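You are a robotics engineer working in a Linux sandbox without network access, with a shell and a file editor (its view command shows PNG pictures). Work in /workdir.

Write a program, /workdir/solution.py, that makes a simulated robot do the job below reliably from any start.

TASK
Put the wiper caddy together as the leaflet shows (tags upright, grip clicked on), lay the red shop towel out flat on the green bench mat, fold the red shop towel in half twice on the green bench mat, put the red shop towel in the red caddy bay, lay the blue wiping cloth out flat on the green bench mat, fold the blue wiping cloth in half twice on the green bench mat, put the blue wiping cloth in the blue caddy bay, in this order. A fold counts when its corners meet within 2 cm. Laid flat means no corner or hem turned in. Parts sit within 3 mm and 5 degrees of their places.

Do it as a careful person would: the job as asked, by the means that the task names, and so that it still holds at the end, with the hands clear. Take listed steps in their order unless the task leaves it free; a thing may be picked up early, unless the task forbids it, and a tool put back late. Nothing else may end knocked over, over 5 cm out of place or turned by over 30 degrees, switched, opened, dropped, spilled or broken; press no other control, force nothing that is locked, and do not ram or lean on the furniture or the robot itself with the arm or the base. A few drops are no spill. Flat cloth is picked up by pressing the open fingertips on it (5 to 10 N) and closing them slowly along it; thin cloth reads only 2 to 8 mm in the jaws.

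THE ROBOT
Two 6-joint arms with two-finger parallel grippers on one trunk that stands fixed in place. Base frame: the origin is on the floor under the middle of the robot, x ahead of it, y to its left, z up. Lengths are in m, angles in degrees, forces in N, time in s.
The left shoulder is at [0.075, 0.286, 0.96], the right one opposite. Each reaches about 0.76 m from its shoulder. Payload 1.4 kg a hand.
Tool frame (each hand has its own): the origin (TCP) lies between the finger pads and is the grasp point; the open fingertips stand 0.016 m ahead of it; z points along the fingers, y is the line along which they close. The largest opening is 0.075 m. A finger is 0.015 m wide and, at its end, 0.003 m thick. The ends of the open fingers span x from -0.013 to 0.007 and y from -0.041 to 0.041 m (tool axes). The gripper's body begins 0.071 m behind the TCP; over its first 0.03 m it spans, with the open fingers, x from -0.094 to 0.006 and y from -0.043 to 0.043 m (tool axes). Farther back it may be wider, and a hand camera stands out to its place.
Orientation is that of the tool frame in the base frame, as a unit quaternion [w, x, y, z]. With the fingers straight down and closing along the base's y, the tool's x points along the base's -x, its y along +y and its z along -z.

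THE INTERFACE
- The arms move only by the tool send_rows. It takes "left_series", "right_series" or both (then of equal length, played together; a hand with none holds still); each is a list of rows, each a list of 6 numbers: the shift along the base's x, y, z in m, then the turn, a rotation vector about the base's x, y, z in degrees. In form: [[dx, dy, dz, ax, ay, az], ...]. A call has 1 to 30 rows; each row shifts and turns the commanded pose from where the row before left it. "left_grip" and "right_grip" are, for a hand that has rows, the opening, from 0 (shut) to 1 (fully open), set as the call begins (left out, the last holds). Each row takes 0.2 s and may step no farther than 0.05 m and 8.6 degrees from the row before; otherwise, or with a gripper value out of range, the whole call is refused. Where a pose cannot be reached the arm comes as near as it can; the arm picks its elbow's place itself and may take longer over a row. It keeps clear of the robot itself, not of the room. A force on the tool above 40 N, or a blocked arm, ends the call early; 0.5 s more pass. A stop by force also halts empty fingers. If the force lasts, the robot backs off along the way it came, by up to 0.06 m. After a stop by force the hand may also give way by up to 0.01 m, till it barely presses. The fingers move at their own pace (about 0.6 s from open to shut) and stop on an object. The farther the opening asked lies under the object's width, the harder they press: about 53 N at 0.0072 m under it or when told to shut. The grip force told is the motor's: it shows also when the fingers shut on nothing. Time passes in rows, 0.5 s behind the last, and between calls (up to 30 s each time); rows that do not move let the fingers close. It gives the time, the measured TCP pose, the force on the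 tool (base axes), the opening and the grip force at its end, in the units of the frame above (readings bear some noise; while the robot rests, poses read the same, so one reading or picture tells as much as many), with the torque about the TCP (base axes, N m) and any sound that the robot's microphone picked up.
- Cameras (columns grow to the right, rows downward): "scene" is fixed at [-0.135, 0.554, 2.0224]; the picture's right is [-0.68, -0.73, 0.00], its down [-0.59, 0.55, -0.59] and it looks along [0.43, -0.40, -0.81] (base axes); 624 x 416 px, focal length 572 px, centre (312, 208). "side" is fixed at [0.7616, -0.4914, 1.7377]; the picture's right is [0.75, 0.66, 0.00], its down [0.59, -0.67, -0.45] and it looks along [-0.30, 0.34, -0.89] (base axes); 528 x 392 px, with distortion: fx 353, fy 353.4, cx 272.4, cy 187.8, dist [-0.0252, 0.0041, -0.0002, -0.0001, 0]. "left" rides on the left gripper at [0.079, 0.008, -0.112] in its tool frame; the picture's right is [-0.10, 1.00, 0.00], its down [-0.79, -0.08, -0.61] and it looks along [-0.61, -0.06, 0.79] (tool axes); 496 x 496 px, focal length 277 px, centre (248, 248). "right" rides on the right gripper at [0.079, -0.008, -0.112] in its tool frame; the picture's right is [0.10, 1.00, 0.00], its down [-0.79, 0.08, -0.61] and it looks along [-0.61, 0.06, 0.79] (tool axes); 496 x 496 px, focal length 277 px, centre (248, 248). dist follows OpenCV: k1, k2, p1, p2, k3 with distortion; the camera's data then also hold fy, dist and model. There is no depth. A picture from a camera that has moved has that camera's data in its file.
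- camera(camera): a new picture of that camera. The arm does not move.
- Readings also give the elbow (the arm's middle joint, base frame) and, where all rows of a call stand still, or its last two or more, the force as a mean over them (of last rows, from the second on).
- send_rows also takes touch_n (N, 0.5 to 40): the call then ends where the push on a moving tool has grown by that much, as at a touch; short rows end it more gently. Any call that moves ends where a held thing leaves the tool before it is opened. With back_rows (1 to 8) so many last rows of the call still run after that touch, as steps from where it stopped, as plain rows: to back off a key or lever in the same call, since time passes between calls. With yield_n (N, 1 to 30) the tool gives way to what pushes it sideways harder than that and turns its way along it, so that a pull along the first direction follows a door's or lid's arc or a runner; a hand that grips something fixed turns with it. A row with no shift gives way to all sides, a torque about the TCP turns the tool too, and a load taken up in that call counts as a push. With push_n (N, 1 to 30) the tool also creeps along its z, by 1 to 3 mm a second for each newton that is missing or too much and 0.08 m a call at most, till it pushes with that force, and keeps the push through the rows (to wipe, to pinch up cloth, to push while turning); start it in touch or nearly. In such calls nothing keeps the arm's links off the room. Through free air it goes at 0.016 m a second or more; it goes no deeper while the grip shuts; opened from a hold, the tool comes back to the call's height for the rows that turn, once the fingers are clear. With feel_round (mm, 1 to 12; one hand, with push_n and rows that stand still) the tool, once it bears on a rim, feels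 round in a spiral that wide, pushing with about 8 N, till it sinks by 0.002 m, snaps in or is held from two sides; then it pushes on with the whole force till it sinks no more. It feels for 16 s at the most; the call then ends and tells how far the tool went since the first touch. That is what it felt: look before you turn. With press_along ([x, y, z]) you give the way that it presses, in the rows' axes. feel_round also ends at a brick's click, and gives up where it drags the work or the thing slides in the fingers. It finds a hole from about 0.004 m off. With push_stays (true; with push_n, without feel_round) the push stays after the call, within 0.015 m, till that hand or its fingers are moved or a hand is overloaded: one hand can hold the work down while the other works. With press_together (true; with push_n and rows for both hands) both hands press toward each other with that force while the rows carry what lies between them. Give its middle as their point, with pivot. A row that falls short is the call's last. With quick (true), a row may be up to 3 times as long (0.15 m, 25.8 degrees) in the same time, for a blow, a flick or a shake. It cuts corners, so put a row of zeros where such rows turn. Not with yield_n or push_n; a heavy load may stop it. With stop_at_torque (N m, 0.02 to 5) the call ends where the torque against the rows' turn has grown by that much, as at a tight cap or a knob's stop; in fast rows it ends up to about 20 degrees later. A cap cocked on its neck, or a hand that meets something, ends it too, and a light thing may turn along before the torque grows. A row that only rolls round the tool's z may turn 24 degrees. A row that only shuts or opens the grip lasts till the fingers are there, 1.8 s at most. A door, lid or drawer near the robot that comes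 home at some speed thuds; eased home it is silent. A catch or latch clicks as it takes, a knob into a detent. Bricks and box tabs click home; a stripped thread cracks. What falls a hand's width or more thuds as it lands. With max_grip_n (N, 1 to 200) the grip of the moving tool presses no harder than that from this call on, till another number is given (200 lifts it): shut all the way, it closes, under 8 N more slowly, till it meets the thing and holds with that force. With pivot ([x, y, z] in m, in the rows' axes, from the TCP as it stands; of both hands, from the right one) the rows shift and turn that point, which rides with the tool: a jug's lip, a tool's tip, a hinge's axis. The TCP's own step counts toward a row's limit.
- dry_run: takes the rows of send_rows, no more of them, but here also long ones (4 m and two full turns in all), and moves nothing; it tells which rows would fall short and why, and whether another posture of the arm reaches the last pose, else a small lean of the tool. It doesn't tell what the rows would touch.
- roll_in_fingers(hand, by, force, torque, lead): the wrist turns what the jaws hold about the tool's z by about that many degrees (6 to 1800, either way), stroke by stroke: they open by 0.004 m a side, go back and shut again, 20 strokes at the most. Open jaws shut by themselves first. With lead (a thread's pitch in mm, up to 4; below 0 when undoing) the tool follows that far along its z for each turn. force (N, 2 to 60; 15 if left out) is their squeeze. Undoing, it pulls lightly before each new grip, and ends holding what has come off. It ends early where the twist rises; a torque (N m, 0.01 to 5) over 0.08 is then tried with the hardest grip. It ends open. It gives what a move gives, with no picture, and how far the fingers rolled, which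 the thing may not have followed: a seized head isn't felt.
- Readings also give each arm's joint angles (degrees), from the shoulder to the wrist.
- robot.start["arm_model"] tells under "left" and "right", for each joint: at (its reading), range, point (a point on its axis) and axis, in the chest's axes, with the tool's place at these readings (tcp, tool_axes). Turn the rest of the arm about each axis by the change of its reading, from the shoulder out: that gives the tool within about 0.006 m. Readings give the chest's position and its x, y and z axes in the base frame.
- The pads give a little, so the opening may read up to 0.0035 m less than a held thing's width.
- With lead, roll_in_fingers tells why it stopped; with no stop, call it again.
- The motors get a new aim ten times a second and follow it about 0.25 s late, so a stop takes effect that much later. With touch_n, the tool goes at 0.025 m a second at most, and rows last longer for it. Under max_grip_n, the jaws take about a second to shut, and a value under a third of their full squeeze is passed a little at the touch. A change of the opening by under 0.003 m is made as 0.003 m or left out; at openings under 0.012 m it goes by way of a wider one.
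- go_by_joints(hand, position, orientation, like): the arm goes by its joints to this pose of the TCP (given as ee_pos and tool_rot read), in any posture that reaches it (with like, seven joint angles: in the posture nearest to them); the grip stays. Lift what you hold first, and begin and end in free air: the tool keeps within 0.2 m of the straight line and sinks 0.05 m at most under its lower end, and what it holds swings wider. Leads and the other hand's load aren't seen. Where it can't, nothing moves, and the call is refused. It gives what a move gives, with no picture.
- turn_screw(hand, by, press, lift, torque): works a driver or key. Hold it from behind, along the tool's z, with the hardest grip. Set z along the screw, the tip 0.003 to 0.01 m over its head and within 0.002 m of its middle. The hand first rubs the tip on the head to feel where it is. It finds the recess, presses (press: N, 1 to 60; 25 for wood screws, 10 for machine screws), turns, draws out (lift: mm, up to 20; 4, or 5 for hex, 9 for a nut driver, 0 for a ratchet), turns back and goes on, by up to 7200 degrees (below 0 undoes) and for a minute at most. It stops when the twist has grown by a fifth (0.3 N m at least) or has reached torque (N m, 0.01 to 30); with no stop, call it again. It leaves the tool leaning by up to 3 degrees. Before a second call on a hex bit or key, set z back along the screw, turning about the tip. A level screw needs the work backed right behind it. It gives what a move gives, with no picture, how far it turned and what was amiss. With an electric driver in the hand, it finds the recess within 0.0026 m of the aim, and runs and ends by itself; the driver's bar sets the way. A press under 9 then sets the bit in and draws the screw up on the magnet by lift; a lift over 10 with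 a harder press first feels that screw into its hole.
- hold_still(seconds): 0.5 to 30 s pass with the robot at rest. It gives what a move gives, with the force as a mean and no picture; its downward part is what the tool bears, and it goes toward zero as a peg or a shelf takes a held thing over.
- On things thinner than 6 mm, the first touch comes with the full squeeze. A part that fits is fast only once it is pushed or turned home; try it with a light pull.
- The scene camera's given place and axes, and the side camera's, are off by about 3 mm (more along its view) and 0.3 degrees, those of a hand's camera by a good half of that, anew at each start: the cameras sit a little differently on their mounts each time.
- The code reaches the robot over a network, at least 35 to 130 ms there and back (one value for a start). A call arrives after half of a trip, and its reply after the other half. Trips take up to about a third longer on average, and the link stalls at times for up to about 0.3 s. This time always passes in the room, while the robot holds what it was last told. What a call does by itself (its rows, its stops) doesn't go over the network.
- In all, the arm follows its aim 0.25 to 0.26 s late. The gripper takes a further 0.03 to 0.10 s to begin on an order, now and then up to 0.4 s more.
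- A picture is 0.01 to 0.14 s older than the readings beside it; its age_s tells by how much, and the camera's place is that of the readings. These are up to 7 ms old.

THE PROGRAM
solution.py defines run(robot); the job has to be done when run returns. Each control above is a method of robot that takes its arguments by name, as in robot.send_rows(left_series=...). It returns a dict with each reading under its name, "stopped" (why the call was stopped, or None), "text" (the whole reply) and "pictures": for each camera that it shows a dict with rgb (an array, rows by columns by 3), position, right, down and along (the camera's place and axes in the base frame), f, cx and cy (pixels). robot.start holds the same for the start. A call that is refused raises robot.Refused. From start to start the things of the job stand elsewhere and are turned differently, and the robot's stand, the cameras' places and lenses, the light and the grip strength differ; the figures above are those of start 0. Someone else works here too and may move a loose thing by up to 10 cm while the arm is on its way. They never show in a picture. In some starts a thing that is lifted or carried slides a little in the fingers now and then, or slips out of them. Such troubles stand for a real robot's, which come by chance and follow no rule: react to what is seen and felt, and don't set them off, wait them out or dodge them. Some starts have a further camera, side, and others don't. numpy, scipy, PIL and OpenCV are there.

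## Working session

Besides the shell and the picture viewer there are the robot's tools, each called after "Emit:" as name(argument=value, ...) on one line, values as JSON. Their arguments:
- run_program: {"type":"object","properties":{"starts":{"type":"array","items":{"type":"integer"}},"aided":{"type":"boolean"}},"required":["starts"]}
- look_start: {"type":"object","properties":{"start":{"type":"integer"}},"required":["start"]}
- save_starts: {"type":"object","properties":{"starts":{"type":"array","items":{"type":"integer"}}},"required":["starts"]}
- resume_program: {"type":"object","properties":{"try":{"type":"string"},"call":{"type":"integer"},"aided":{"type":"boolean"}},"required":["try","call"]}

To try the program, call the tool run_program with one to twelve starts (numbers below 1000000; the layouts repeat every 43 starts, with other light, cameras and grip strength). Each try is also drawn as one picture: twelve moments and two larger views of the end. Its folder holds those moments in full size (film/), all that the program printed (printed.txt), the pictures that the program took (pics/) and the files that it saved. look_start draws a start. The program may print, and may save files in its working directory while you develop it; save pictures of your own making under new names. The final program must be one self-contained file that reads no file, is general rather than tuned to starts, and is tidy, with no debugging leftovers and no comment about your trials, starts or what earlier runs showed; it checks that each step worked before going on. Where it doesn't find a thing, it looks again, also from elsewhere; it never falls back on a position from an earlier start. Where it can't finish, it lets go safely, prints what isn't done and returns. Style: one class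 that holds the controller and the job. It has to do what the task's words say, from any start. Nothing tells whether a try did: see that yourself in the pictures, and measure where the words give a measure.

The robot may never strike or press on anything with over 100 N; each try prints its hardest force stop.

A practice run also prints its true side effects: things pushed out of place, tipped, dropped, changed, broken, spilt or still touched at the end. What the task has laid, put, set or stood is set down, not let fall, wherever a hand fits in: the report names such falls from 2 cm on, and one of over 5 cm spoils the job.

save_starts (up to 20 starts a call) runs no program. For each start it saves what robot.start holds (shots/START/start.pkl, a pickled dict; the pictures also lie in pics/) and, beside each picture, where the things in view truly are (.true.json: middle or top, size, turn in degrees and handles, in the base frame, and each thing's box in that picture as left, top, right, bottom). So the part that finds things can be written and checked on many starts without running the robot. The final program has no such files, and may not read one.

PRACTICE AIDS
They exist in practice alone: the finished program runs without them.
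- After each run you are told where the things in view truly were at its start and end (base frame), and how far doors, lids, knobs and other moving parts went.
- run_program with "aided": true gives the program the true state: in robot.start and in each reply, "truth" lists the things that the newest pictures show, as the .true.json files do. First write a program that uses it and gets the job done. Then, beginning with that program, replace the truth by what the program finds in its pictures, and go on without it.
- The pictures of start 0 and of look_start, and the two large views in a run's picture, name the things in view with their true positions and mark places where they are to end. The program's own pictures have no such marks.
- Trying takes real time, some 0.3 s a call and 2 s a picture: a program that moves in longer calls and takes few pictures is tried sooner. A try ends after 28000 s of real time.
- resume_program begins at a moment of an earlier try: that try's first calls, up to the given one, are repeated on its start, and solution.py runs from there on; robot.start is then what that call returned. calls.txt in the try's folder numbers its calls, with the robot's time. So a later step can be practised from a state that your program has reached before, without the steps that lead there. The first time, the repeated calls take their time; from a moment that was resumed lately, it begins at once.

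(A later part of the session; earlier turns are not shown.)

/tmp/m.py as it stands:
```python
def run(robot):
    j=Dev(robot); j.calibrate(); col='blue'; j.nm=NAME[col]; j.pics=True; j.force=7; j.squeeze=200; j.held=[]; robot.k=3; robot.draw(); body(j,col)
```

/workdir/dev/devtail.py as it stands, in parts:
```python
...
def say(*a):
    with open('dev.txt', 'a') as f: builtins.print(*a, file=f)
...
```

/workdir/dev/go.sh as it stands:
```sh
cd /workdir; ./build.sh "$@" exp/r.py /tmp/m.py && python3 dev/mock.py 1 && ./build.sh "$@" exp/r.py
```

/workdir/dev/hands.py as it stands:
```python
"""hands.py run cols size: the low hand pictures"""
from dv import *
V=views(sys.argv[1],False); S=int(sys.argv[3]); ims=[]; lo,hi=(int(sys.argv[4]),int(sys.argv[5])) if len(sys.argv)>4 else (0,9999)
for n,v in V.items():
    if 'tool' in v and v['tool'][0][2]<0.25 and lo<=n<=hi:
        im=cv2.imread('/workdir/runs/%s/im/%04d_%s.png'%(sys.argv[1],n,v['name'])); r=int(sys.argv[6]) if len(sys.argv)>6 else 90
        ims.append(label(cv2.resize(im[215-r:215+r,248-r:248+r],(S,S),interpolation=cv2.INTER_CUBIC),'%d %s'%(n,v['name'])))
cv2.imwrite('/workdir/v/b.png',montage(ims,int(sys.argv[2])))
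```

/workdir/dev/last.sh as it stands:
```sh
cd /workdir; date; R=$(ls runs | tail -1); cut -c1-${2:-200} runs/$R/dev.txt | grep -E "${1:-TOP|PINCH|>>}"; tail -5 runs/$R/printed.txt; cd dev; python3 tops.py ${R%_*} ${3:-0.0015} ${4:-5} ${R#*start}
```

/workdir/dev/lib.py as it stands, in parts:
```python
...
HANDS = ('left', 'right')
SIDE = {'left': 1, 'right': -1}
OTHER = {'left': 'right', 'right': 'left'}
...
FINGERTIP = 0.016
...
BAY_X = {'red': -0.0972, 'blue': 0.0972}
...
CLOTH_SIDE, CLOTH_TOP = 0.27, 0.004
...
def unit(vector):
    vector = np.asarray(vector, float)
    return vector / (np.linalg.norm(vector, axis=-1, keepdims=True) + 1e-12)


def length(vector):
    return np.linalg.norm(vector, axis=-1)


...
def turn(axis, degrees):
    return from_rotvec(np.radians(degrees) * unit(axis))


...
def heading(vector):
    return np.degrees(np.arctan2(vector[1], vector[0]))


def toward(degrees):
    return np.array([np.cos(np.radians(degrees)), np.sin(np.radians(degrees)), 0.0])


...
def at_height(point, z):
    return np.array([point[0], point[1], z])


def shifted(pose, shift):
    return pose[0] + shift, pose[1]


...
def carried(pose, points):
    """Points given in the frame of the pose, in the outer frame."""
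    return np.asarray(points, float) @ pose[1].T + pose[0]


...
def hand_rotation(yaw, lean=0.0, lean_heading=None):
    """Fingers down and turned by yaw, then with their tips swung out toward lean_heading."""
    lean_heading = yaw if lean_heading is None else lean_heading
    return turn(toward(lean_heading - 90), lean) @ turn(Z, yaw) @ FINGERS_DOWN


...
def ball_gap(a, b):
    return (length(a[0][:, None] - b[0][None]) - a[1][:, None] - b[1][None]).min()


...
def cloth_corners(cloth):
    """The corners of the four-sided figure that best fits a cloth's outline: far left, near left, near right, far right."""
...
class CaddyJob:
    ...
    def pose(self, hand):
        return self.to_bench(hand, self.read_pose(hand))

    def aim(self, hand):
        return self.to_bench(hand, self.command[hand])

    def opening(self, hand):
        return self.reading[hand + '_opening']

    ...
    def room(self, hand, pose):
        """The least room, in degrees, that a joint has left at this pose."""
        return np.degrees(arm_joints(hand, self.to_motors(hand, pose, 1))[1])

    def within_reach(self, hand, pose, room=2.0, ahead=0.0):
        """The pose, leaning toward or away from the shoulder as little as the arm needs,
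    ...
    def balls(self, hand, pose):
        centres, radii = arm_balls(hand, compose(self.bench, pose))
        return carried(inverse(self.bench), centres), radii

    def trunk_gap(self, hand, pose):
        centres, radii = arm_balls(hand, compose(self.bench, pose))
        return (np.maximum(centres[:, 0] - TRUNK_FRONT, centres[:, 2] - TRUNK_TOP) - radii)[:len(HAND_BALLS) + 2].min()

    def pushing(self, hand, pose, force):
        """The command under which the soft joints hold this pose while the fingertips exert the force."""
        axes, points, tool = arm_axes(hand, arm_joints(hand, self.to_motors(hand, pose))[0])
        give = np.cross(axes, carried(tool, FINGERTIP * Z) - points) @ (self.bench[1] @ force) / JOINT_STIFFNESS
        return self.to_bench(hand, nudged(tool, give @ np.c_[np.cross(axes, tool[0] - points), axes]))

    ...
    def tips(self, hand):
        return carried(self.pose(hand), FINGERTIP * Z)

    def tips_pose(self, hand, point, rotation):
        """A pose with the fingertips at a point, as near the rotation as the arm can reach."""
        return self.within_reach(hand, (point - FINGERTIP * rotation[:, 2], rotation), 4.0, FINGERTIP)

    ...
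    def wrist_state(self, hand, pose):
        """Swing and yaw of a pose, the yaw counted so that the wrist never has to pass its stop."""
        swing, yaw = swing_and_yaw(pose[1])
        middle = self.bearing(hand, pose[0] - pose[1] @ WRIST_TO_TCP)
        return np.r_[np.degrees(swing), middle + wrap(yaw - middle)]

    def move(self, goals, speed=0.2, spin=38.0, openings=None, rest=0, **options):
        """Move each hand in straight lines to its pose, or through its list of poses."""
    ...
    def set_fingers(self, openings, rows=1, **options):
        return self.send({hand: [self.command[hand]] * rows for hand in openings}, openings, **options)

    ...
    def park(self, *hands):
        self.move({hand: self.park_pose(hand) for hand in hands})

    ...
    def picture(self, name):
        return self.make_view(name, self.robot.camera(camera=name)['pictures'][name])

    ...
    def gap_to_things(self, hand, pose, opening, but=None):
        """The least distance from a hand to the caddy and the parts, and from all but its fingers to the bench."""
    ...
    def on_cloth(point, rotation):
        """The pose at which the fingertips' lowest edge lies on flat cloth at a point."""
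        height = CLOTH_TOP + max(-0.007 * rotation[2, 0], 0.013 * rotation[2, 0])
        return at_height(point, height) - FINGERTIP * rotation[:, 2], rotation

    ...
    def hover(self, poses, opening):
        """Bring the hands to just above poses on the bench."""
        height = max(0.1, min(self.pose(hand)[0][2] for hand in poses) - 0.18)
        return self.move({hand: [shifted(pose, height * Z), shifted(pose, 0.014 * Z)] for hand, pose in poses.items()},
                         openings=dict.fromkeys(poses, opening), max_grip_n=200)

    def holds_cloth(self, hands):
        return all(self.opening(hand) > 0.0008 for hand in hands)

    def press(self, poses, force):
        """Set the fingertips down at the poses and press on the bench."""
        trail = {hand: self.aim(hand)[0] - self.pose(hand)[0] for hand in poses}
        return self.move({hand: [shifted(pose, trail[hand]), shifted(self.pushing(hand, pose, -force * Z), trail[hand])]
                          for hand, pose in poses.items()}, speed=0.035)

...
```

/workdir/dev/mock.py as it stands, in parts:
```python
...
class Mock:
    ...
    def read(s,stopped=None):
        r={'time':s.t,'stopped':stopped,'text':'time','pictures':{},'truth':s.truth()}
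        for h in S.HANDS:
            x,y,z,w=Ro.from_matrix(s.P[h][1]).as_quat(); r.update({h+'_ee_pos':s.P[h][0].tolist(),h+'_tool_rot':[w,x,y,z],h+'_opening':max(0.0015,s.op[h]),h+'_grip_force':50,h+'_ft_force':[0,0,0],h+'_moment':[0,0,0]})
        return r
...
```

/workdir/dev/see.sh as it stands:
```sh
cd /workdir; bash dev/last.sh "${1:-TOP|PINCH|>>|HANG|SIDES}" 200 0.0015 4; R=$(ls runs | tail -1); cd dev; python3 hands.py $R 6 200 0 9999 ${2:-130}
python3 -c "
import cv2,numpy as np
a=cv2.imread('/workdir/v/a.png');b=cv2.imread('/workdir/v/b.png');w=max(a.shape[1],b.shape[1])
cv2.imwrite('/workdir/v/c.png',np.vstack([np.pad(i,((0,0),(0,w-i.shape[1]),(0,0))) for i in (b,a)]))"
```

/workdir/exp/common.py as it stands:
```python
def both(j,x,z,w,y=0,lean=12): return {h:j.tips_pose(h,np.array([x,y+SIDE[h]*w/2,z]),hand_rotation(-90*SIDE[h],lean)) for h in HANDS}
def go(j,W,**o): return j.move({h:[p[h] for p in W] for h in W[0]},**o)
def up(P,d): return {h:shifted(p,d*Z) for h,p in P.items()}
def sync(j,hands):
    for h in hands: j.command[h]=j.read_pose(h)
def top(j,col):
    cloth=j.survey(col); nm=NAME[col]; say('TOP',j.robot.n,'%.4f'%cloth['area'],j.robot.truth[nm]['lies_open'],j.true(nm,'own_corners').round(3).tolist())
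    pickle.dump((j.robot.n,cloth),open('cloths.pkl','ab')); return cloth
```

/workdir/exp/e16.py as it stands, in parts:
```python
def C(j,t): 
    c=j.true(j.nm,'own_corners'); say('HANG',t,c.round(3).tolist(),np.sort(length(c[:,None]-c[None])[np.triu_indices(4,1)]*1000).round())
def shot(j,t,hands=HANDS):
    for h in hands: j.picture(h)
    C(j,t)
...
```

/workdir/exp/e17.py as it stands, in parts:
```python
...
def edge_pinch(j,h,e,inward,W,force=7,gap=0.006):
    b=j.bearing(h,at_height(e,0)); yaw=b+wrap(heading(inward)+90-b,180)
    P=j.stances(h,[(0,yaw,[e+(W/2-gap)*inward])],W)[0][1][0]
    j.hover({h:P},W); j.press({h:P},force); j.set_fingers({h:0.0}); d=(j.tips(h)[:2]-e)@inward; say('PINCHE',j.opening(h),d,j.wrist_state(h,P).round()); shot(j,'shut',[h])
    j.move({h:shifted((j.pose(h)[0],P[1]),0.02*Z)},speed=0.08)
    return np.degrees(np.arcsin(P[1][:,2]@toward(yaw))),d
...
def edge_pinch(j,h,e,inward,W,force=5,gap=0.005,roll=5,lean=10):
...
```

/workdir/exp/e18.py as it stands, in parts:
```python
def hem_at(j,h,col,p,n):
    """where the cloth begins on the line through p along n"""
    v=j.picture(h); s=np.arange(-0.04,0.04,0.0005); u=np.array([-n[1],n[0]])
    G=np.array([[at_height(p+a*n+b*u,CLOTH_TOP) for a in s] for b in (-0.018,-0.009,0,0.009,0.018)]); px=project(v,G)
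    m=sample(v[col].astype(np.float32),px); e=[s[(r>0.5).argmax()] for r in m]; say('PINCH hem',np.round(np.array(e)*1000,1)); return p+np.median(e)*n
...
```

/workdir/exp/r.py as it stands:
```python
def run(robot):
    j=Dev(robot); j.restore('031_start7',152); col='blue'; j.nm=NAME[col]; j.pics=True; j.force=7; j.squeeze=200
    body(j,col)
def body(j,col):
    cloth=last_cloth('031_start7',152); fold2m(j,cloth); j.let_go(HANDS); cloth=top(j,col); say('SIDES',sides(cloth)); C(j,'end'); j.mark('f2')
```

View /workdir/v/c.png

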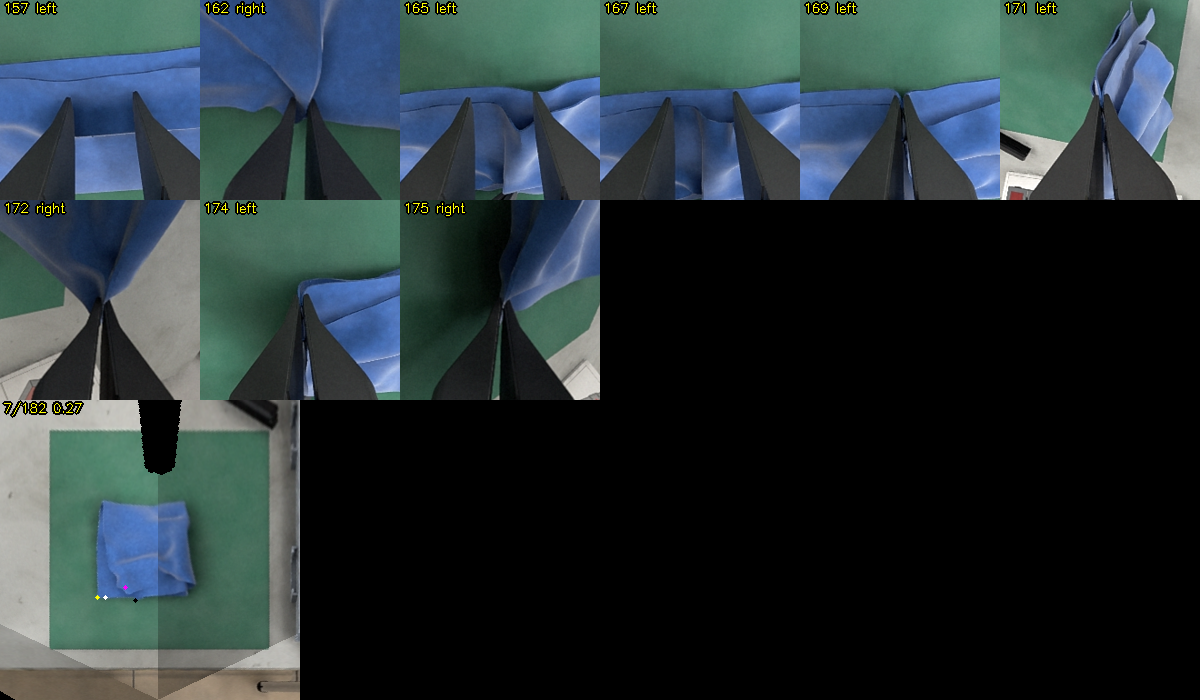

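```bash
cd /workdir && cat > exp/e19.py <<'EOF'
def fold2m(j,cloth,W=0.034,far='right',push=0.014,pf=2.0,hl=20):
    c=cloth_corners(cloth); u=unit(c[0]+c[1]-c[2]-c[3]); n=np.array([u[1],-u[0]]); near=OTHER[far]; yaw=heading(n); N=at_height(n,0); col=cloth['colour']; s=SIDE[far]
    spine,hem=(c[0]+c[3])/2,(c[1]+c[2])/2
    def H0(h,p,z=0,roll=0,lean=hl,yaw=yaw,t=0): return shifted(j.on_cloth(p,turn(toward(yaw),-SIDE[h]*roll)@hand_rotation(yaw+t,lean)),z*Z)
    def H(h,*a,**k): return j.within_reach(h,H0(h,*a,**k),2.0,FINGERTIP)
    j.park(far); j.hover({near:H(near,hem+0.016*n)},W); trail=j.aim(near)[0]-j.pose(near)[0]
    j.press({near:H(near,hem+0.016*n)},pf); j.move({near:shifted(j.pushing(near,H(near,hem+(0.016+push)*n),pf*(0.6*N-Z)),trail)},speed=0.04); shot(j,'pushed',[near])
    j.move({near:[shifted(j.pose(near),0.012*Z),H(near,hem+0.007*n,0.012)]},speed=0.08); hem=hem_at(j,near,col,hem,n); hp=hem+0.008*n
    j.press({near:H(near,hp)},7); j.picture(near); j.set_fingers({near:0.0}); say('PINCHH',j.opening(near)); shot(j,'hem',[near])
    sp=spine-0.011*n; P=H(far,sp,lean=2); B0=j.balls(far,P)
    o=sorted(itertools.product(range(0,56,5),range(0,46,5),(-15,0,15)),key=lambda c:np.hypot(c[0],c[1]-hl)+abs(c[2])*0.7)
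    for r,l,t in o:
        Q=H0(near,hp,0.005,r,l,yaw,t)
        if j.room(near,Q)>2 and ball_gap(B0,j.balls(near,Q))>0.014 and j.trunk_gap(near,Q)>0.025 and j.gap_to_things(near,Q,0)>0.008: break
    say('PINCH room',r,l,t,j.wrist_state(far,P).round())
    j.move({near:[H(near,hp,0.004),Q],far:[H(far,sp+0.03*n+0.15*s*u,0.15,lean=2),H(far,sp+0.015*n+0.05*s*u,0.03,lean=2)]},openings={far:W+0.004}); C(j,'rolled')
    j.move({far:shifted(P,0.016*Z)},speed=0.1); j.press({far:P},8); j.picture(far); j.set_fingers({far:0.0}); say('PINCHS',j.opening(far)); shot(j,'spine',[far])
    if not j.holds_cloth([far]): return
    got=length(j.tips(far)-j.tips(near)); w=got+0.012; L=(CLOTH_SIDE-W)/2; mid=(j.tips(far)+j.tips(near))/2
    def B(y,z,rf=22,rn=20): return {far:H(far,np.array([mid[0]+w/2,y]),z,rf,2,0),near:H(near,np.array([mid[0]-w/2,y]),z,rn,hl,0)}
    e=0.015+s*0.05
    go(j,[B(mid[1],0.03,15,30),B(mid[1],0.11),B(e-s*(L+0.06),L+0.02)],speed=0.1); shot(j,'up'); say('PINCH w',got,length(j.tips(far)-j.tips(near)))
    go(j,[B(e-s*(L+0.055),L+0.006),B(e-s*(L-0.01),L-0.02),B(e-s*0.03,0.03,40,0),B(e,0.008,40,0)],speed=0.1); shot(j,'down')
    w=got; go(j,[B(e,0.011,40,0)],openings=dict.fromkeys(HANDS,0.02),rest=1)
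    go(j,[B(e+s*0.025,0.025,40,0),B(e+s*0.025,0.1,30,15)],speed=0.1)
EOF
bash dev/go.sh exp/common.py exp/e16.py exp/e17.py exp/e18.py exp/e19.py; grep "PINCH room" /tmp/mock/x_start1/dev.txt
```

```text
ok sim 66 real 7
PINCH room 30 0 15 [ 1. -4.  0.  1.]
```

Emit:
resume_program(try="031_start7", call=152, aided=true)

```text
start 7: the program ran to its end; ended at 271 s after 30 calls; force stops 0; side effects: none; picture: runs/033_start7/film.png
truly, at the start (base frame, m): divider middle [0.351, -0.49, 0.788], turned 21.0 degrees; red tag middle [0.528, -0.46, 0.781], turned 5.0 degrees; blue tag middle [0.703, -0.456, 0.781], turned 9.0 degrees; carry grip middle [0.621, -0.136, 0.753], turned 57.0 degrees; red shop towel middle [0.363, 0.343, 0.758], its own corners [[0.408, 0.37, 0.741], [0.451, 0.326, 0.757], [0.299, 0.359, 0.741], [0.326, 0.429, 0.741]], 27% lying open; green bench mat top [0.425, 0.0, 0.742], turned -90.0 degrees; red caddy bay top [0.368, -0.305, 0.744], turned -90.0 degrees; blue wiping cloth middle [0.582, 0.264, 0.755], its own corners [[0.496, 0.277, 0.741], [0.548, 0.169, 0.744], [0.567, 0.173, 0.761], [0.603, 0.39, 0.741]], 26% lying open; blue caddy bay top [0.562, -0.305, 0.744], turned -90.0 degrees; divider stand middle [0.351, -0.49, 0.753], turned 21.0 degrees; wiper caddy middle [0.465, -0.301, 0.765], turned -90.0 degrees; first tag stand middle [0.528, -0.46, 0.753], turned 5.0 degrees
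truly, at the end (base frame, m): divider middle [0.351, -0.49, 0.788], turned 21.0 degrees; red tag middle [0.528, -0.46, 0.781], turned 5.0 degrees; blue tag middle [0.703, -0.456, 0.781], turned 9.0 degrees; carry grip middle [0.621, -0.136, 0.753], turned 57.0 degrees; red shop towel middle [0.363, 0.343, 0.758], its own corners [[0.408, 0.37, 0.741], [0.451, 0.326, 0.757], [0.299, 0.359, 0.741], [0.326, 0.429, 0.741]], 27% lying open; green bench mat top [0.425, 0.0, 0.742], turned -90.0 degrees; red caddy bay top [0.368, -0.305, 0.744], turned -90.0 degrees; blue wiping cloth middle [0.364, 0.041, 0.752], its own corners [[0.291, 0.088, 0.749], [0.269, 0.071, 0.743], [0.289, 0.068, 0.743], [0.302, 0.075, 0.758]], 26% lying open; blue caddy bay top [0.562, -0.305, 0.744], turned -90.0 degrees; wiper caddy middle [0.465, -0.301, 0.765], turned -90.0 degrees
```

```bash
cd /workdir && bash dev/see.sh "" 110
```

```text
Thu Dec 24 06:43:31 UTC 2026
HANG pushed [[-0.095, 0.154, 0.003], [-0.091, -0.125, 0.003], [-0.092, -0.121, 0.004], [-0.092, 0.14, 0.005]] [  4.  14. 261. 265. 275. 279.]
PINCH hem [-0.5  0.  -0.5  0.   0.5]
PINCHH 0.004
HANG hem [[-0.104, 0.14, 0.003], [-0.101, -0.111, 0.003], [-0.101, -0.11, 0.005], [-0.1, 0.127, 0.005]] [  2.  14. 237. 238. 250. 251.]
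PINCH room 45 20 0 [ 1. -4.  0.  1.]
HANG rolled [[-0.108, 0.135, 0.003], [-0.102, -0.11, 0.003], [-0.103, -0.108, 0.004], [-0.103, 0.122, 0.005]] [  2.  14. 230. 232. 243. 245.]
PINCHS 0.0018
HANG spine [[-0.108, 0.135, 0.003], [-0.102, -0.11, 0.003], [-0.102, -0.108, 0.005], [-0.103, 0.122, 0.005]] [  3.  14. 230. 232. 243. 245.]
HANG up [[-0.128, 0.141, 0.016], [-0.156, 0.129, 0.034], [-0.144, 0.131, 0.045], [-0.119, 0.143, 0.04]] [16. 26. 28. 35. 35. 40.]
PINCH w 0.11358595653380894 0.12747190865333727
HANG down [[-0.135, 0.088, 0.009], [-0.156, 0.07, 0.003], [-0.136, 0.068, 0.003], [-0.123, 0.075, 0.018]] [20. 20. 21. 21. 28. 37.]
TOP 182 0.0190 0.26 [[-0.134, 0.088, 0.009], [-0.156, 0.071, 0.003], [-0.136, 0.068, 0.003], [-0.123, 0.075, 0.018]]
SIDES [149.2 146.5 150.5 108.9]
HANG end [[-0.134, 0.088, 0.009], [-0.156, 0.071, 0.003], [-0.136, 0.068, 0.003], [-0.123, 0.075, 0.018]] [19. 20. 21. 21. 28. 36.]
```

View /workdir/v/c.png

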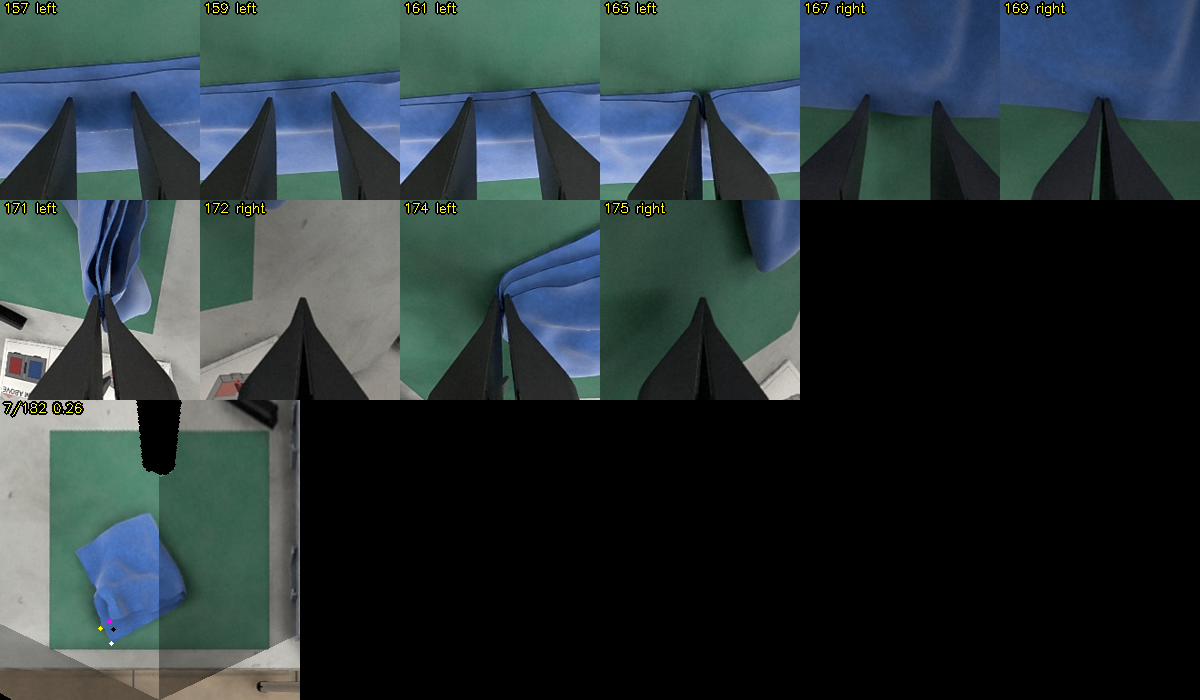

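```bash
cd /workdir && grep -E "^1(6[4-9]|7[0-3]) " runs/033_start7/dev.txt | cut -c1-230; python3 - <<'EOF'
s=open('exp/e19.py').read()
s=s.replace("spine,hem=(c[0]+c[3])/2,(c[1]+c[2])/2","spine,hem=(c[0]+c[3])/2+0.003*s*u,(c[1]+c[2])/2+0.003*s*u")
s=s.replace("sp=spine-0.011*n","sp=spine-0.026*n")
s=s.replace("e=0.015+s*0.05","s=-s; e=0.03+s*0.065").replace("0.03,40,0)","0.03,0,45)").replace("0.008,40,0)","0.008,0,45)").replace("0.011,40,0)","0.011,0,45)").replace("0.025,40,0)","0.025,0,45)").replace("0.1,30,15)","0.1,10,35)")
s=s.replace("(-15,0,15)),key","(-30,-15,0,15,30)),key")
s+='''
def stow(j,cloth,W=0.05):
    c=cloth_corners(cloth); u=unit(c[0]+c[1]-c[2]-c[3]); h='right'; j.park('left'); e=(c[0]+c[1])/2
    lean,d=edge_pinch(j,h,e,-u,W,force=5,gap=0.008,roll=4,follow=0.016); L=CLOTH_SIDE/2-0.035
    def B(x,z): return {h:j.tips_pose(h,carried(j.caddy,[BAY_X[cloth['colour']]+x,0,z+0.006]),hand_rotation(-90,lean))}
    go(j,[{h:shifted(j.aim(h),0.17*Z)},B(-0.05,0.22)],speed=0.12); shot(j,'up',[h])
    go(j,[B(-0.06,L+0.03),B(-0.075,L+0.01),B(-0.035,L-0.012),B(-0.065+L,0.015)],speed=0.08); shot(j,'down',[h])
    go(j,[B(-0.065+L,0.018)],openings={h:0.03},rest=1); go(j,[B(-0.06+L,0.06),B(-0.06+L,0.2)],speed=0.1); shot(j,'end',[h])
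'''
open('exp/e19.py','w').write(s)
EOF
sed -i "s/j.mark('f2')/j.mark('f2'); stow(j,cloth)/" exp/r.py
bash dev/go.sh exp/common.py exp/e16.py exp/e17.py exp/e18.py exp/e19.py; grep "PINCH room" /tmp/mock/x_start1/dev.txt
```

```text
164 fold2m 16r 17s t=247 | l [-89.9, 22.7, 25.5] e[2.6, -1.7, 4.6] F[-0.4, 1.2, 1.5] op 3.5/9 | r [48.5, -33.6, 51.2] e[0.4, 0.4, 0.9] F[-2.7, -2.4, -0.3] op 38.0/0  
165 fold2m 3r 3s t=248 | r [33.2, 17.1, 37.6] e[2.1, 0.8, 1.4] F[1.1, -0.1, -0.3] op 38.0/0  
166 press 8r 6s t=250 | r [29.9, 14.3, 20.3] e[11.6, 10.0, 32.0] F[1.5, 0.9, 11.4] op 38.0/0  
168 fold2m 1r 21s t=256 | r [27.8, 5.9, 19.6] e[10.0, 1.1, 31.0] F[0.3, -0.8, 8.3] op 1.8/2  
170 go 16r 17s t=260 | r [36.2, 132.6, 157.6] e[2.9, -1.8, 1.6] F[2.1, 2.6, 1.3] op 0.0/40 | l [-93.9, 145.2, 159.1] e[2.1, -2.8, 0.6] F[-0.9, -0.3, -0.4] op 3.5/9  
173 go 13r 14s t=264 | r [36.3, -45.2, 28.1] e[2.6, -0.4, 4.2] F[-0.9, 0.0, 1.8] op 0.0/41 | l [-92.7, -31.6, 32.8] e[2.3, 2.2, 3.2] F[-1.4, 2.3, 0.2] op 3.7/9  
ok sim 91 real 8
PINCH room 35 10 15 [ 0. -2.  0.  1.]
```

Emit:
resume_program(try="031_start7", call=152, aided=true)

```text
start 7: the program ran to its end; ended at 293 s after 45 calls; force stops 0; side effects: none; picture: runs/034_start7/film.png
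truly, at the start (base frame, m): divider middle [0.351, -0.49, 0.788], turned 21.0 degrees; red tag middle [0.528, -0.46, 0.781], turned 5.0 degrees; blue tag middle [0.703, -0.456, 0.781], turned 9.0 degrees; carry grip middle [0.621, -0.136, 0.753], turned 57.0 degrees; red shop towel middle [0.363, 0.343, 0.758], its own corners [[0.408, 0.37, 0.741], [0.451, 0.326, 0.757], [0.299, 0.359, 0.741], [0.326, 0.429, 0.741]], 27% lying open; green bench mat top [0.425, 0.0, 0.742], turned -90.0 degrees; red caddy bay top [0.368, -0.305, 0.744], turned -90.0 degrees; blue wiping cloth middle [0.582, 0.264, 0.755], its own corners [[0.496, 0.277, 0.741], [0.548, 0.169, 0.744], [0.567, 0.173, 0.761], [0.603, 0.39, 0.741]], 26% lying open; blue caddy bay top [0.562, -0.305, 0.744], turned -90.0 degrees; divider stand middle [0.351, -0.49, 0.753], turned 21.0 degrees; wiper caddy middle [0.465, -0.301, 0.765], turned -90.0 degrees; first tag stand middle [0.528, -0.46, 0.753], turned 5.0 degrees
truly, at the end (base frame, m): divider middle [0.351, -0.49, 0.788], turned 21.0 degrees; red tag middle [0.528, -0.46, 0.781], turned 5.0 degrees; blue tag middle [0.703, -0.456, 0.781], turned 9.0 degrees; carry grip middle [0.621, -0.136, 0.753], turned 57.0 degrees; red shop towel middle [0.363, 0.343, 0.758], its own corners [[0.408, 0.37, 0.741], [0.451, 0.326, 0.757], [0.299, 0.359, 0.741], [0.326, 0.429, 0.741]], 27% lying open; green bench mat top [0.425, 0.0, 0.742], turned -90.0 degrees; red caddy bay top [0.368, -0.305, 0.744], turned -90.0 degrees; blue wiping cloth middle [0.56, -0.304, 0.757], its own corners [[0.516, -0.26, 0.745], [0.491, -0.241, 0.746], [0.501, -0.241, 0.745], [0.53, -0.283, 0.752]], 24% lying open; blue caddy bay top [0.562, -0.305, 0.744], turned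 -90.0 degrees; wiper caddy middle [0.465, -0.301, 0.765], turned -90.0 degrees; first tag stand middle [0.528, -0.46, 0.753], turned 5.0 degrees; second tag stand middle [0.703, -0.456, 0.753], turned 9.0 degrees; divider stand middle [0.351, -0.49, 0.753], turned 21.0 degrees; leaflet middle [0.813, 0.021, 0.873], turned -78.0 degrees
```

```bash
cd /workdir && bash dev/see.sh "" 130
```

```text
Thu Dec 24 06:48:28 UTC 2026
HANG pushed [[-0.095, 0.154, 0.003], [-0.091, -0.125, 0.003], [-0.092, -0.121, 0.004], [-0.092, 0.14, 0.005]] [  4.  14. 261. 265. 275. 279.]
PINCH hem [-1.  -0.5 -0.5 -0.5  0. ]
PINCHH 0.005
HANG hem [[-0.105, 0.137, 0.003], [-0.097, -0.115, 0.003], [-0.097, -0.114, 0.005], [-0.099, 0.125, 0.005]] [  2.  14. 239. 240. 251. 252.]
PINCH room 45 20 0 [ 0. -2.  0.  1.]
HANG rolled [[-0.107, 0.132, 0.003], [-0.097, -0.114, 0.003], [-0.098, -0.112, 0.004], [-0.1, 0.12, 0.006]] [  2.  14. 232. 234. 244. 246.]
PINCHS 0.0018
HANG spine [[-0.101, 0.133, 0.003], [-0.097, -0.114, 0.003], [-0.095, -0.11, 0.005], [-0.089, 0.121, 0.006]] [  5.  17. 231. 235. 243. 247.]
HANG up [[-0.099, -0.084, 0.014], [-0.1, -0.096, 0.016], [-0.096, -0.096, 0.022], [-0.08, -0.079, 0.028]] [ 7. 12. 15. 24. 24. 29.]
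PINCH w 0.10154509789306923 0.10640105129259876
HANG down [[-0.093, -0.033, 0.003], [-0.093, -0.035, 0.005], [-0.089, -0.03, 0.007], [-0.064, -0.015, 0.004]] [ 3.  6.  7. 29. 34. 35.]
TOP 182 0.0196 0.26 [[-0.093, -0.032, 0.003], [-0.094, -0.034, 0.005], [-0.089, -0.03, 0.007], [-0.064, -0.015, 0.005]]
SIDES [139.3 142.  143.  130.9]
HANG end [[-0.093, -0.032, 0.003], [-0.094, -0.034, 0.005], [-0.089, -0.03, 0.007], [-0.064, -0.015, 0.005]] [ 3.  6.  7. 29. 34. 36.]
PINCHE pressed t 274.9 op 50.0 outer -6.4 inner 43.6 along -1.3 z 5.8 roll 4.0 [1.4, 2.0, 6.2] 0.0
PINCHE step t 276.6 op 3.2 outer 26.8 inner 30.0 along -4.4 z 8.9 roll 2.8 [1.6, 2.5, 6.8] 29.8
PINCHE shut t 277.3 op 3.0 outer 27.2 inner 30.2 along -4.4 z 8.7 roll 3.0 [-0.4, 0.7, 7.0] 53.0
HANG shut [[-0.094, -0.032, 0.003], [-0.094, -0.033, 0.005], [-0.091, -0.02, 0.007], [-0.064, -0.015, 0.005]] [ 2. 13. 13. 28. 35. 35.]
HANG lift [[-0.094, -0.031, 0.003], [-0.094, -0.032, 0.005], [-0.093, -0.02, 0.007], [-0.064, -0.014, 0.005]] [ 2. 12. 12. 30. 35. 35.]
PINCHE lift t 278.8 op 3.0 outer 28.8 inner 31.8 along -5.8 z 31.9 roll 0.8 [-2.4, -2.0, -0.3] 53.0
HANG up [[0.113, -0.249, 0.111], [0.081, -0.239, 0.112], [0.083, -0.247, 0.128], [0.11, -0.269, 0.121]] [18. 23. 34. 35. 36. 43.]
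HANG down [[0.091, -0.26, 0.005], [0.068, -0.244, 0.007], [0.078, -0.242, 0.005], [0.108, -0.284, 0.011]] [10. 22. 28. 30. 52. 57.]
HANG end [[0.091, -0.26, 0.005], [0.066, -0.241, 0.006], [0.076, -0.241, 0.005], [0.105, -0.283, 0.012]] [10. 24. 28. 31. 52. 58.]
```

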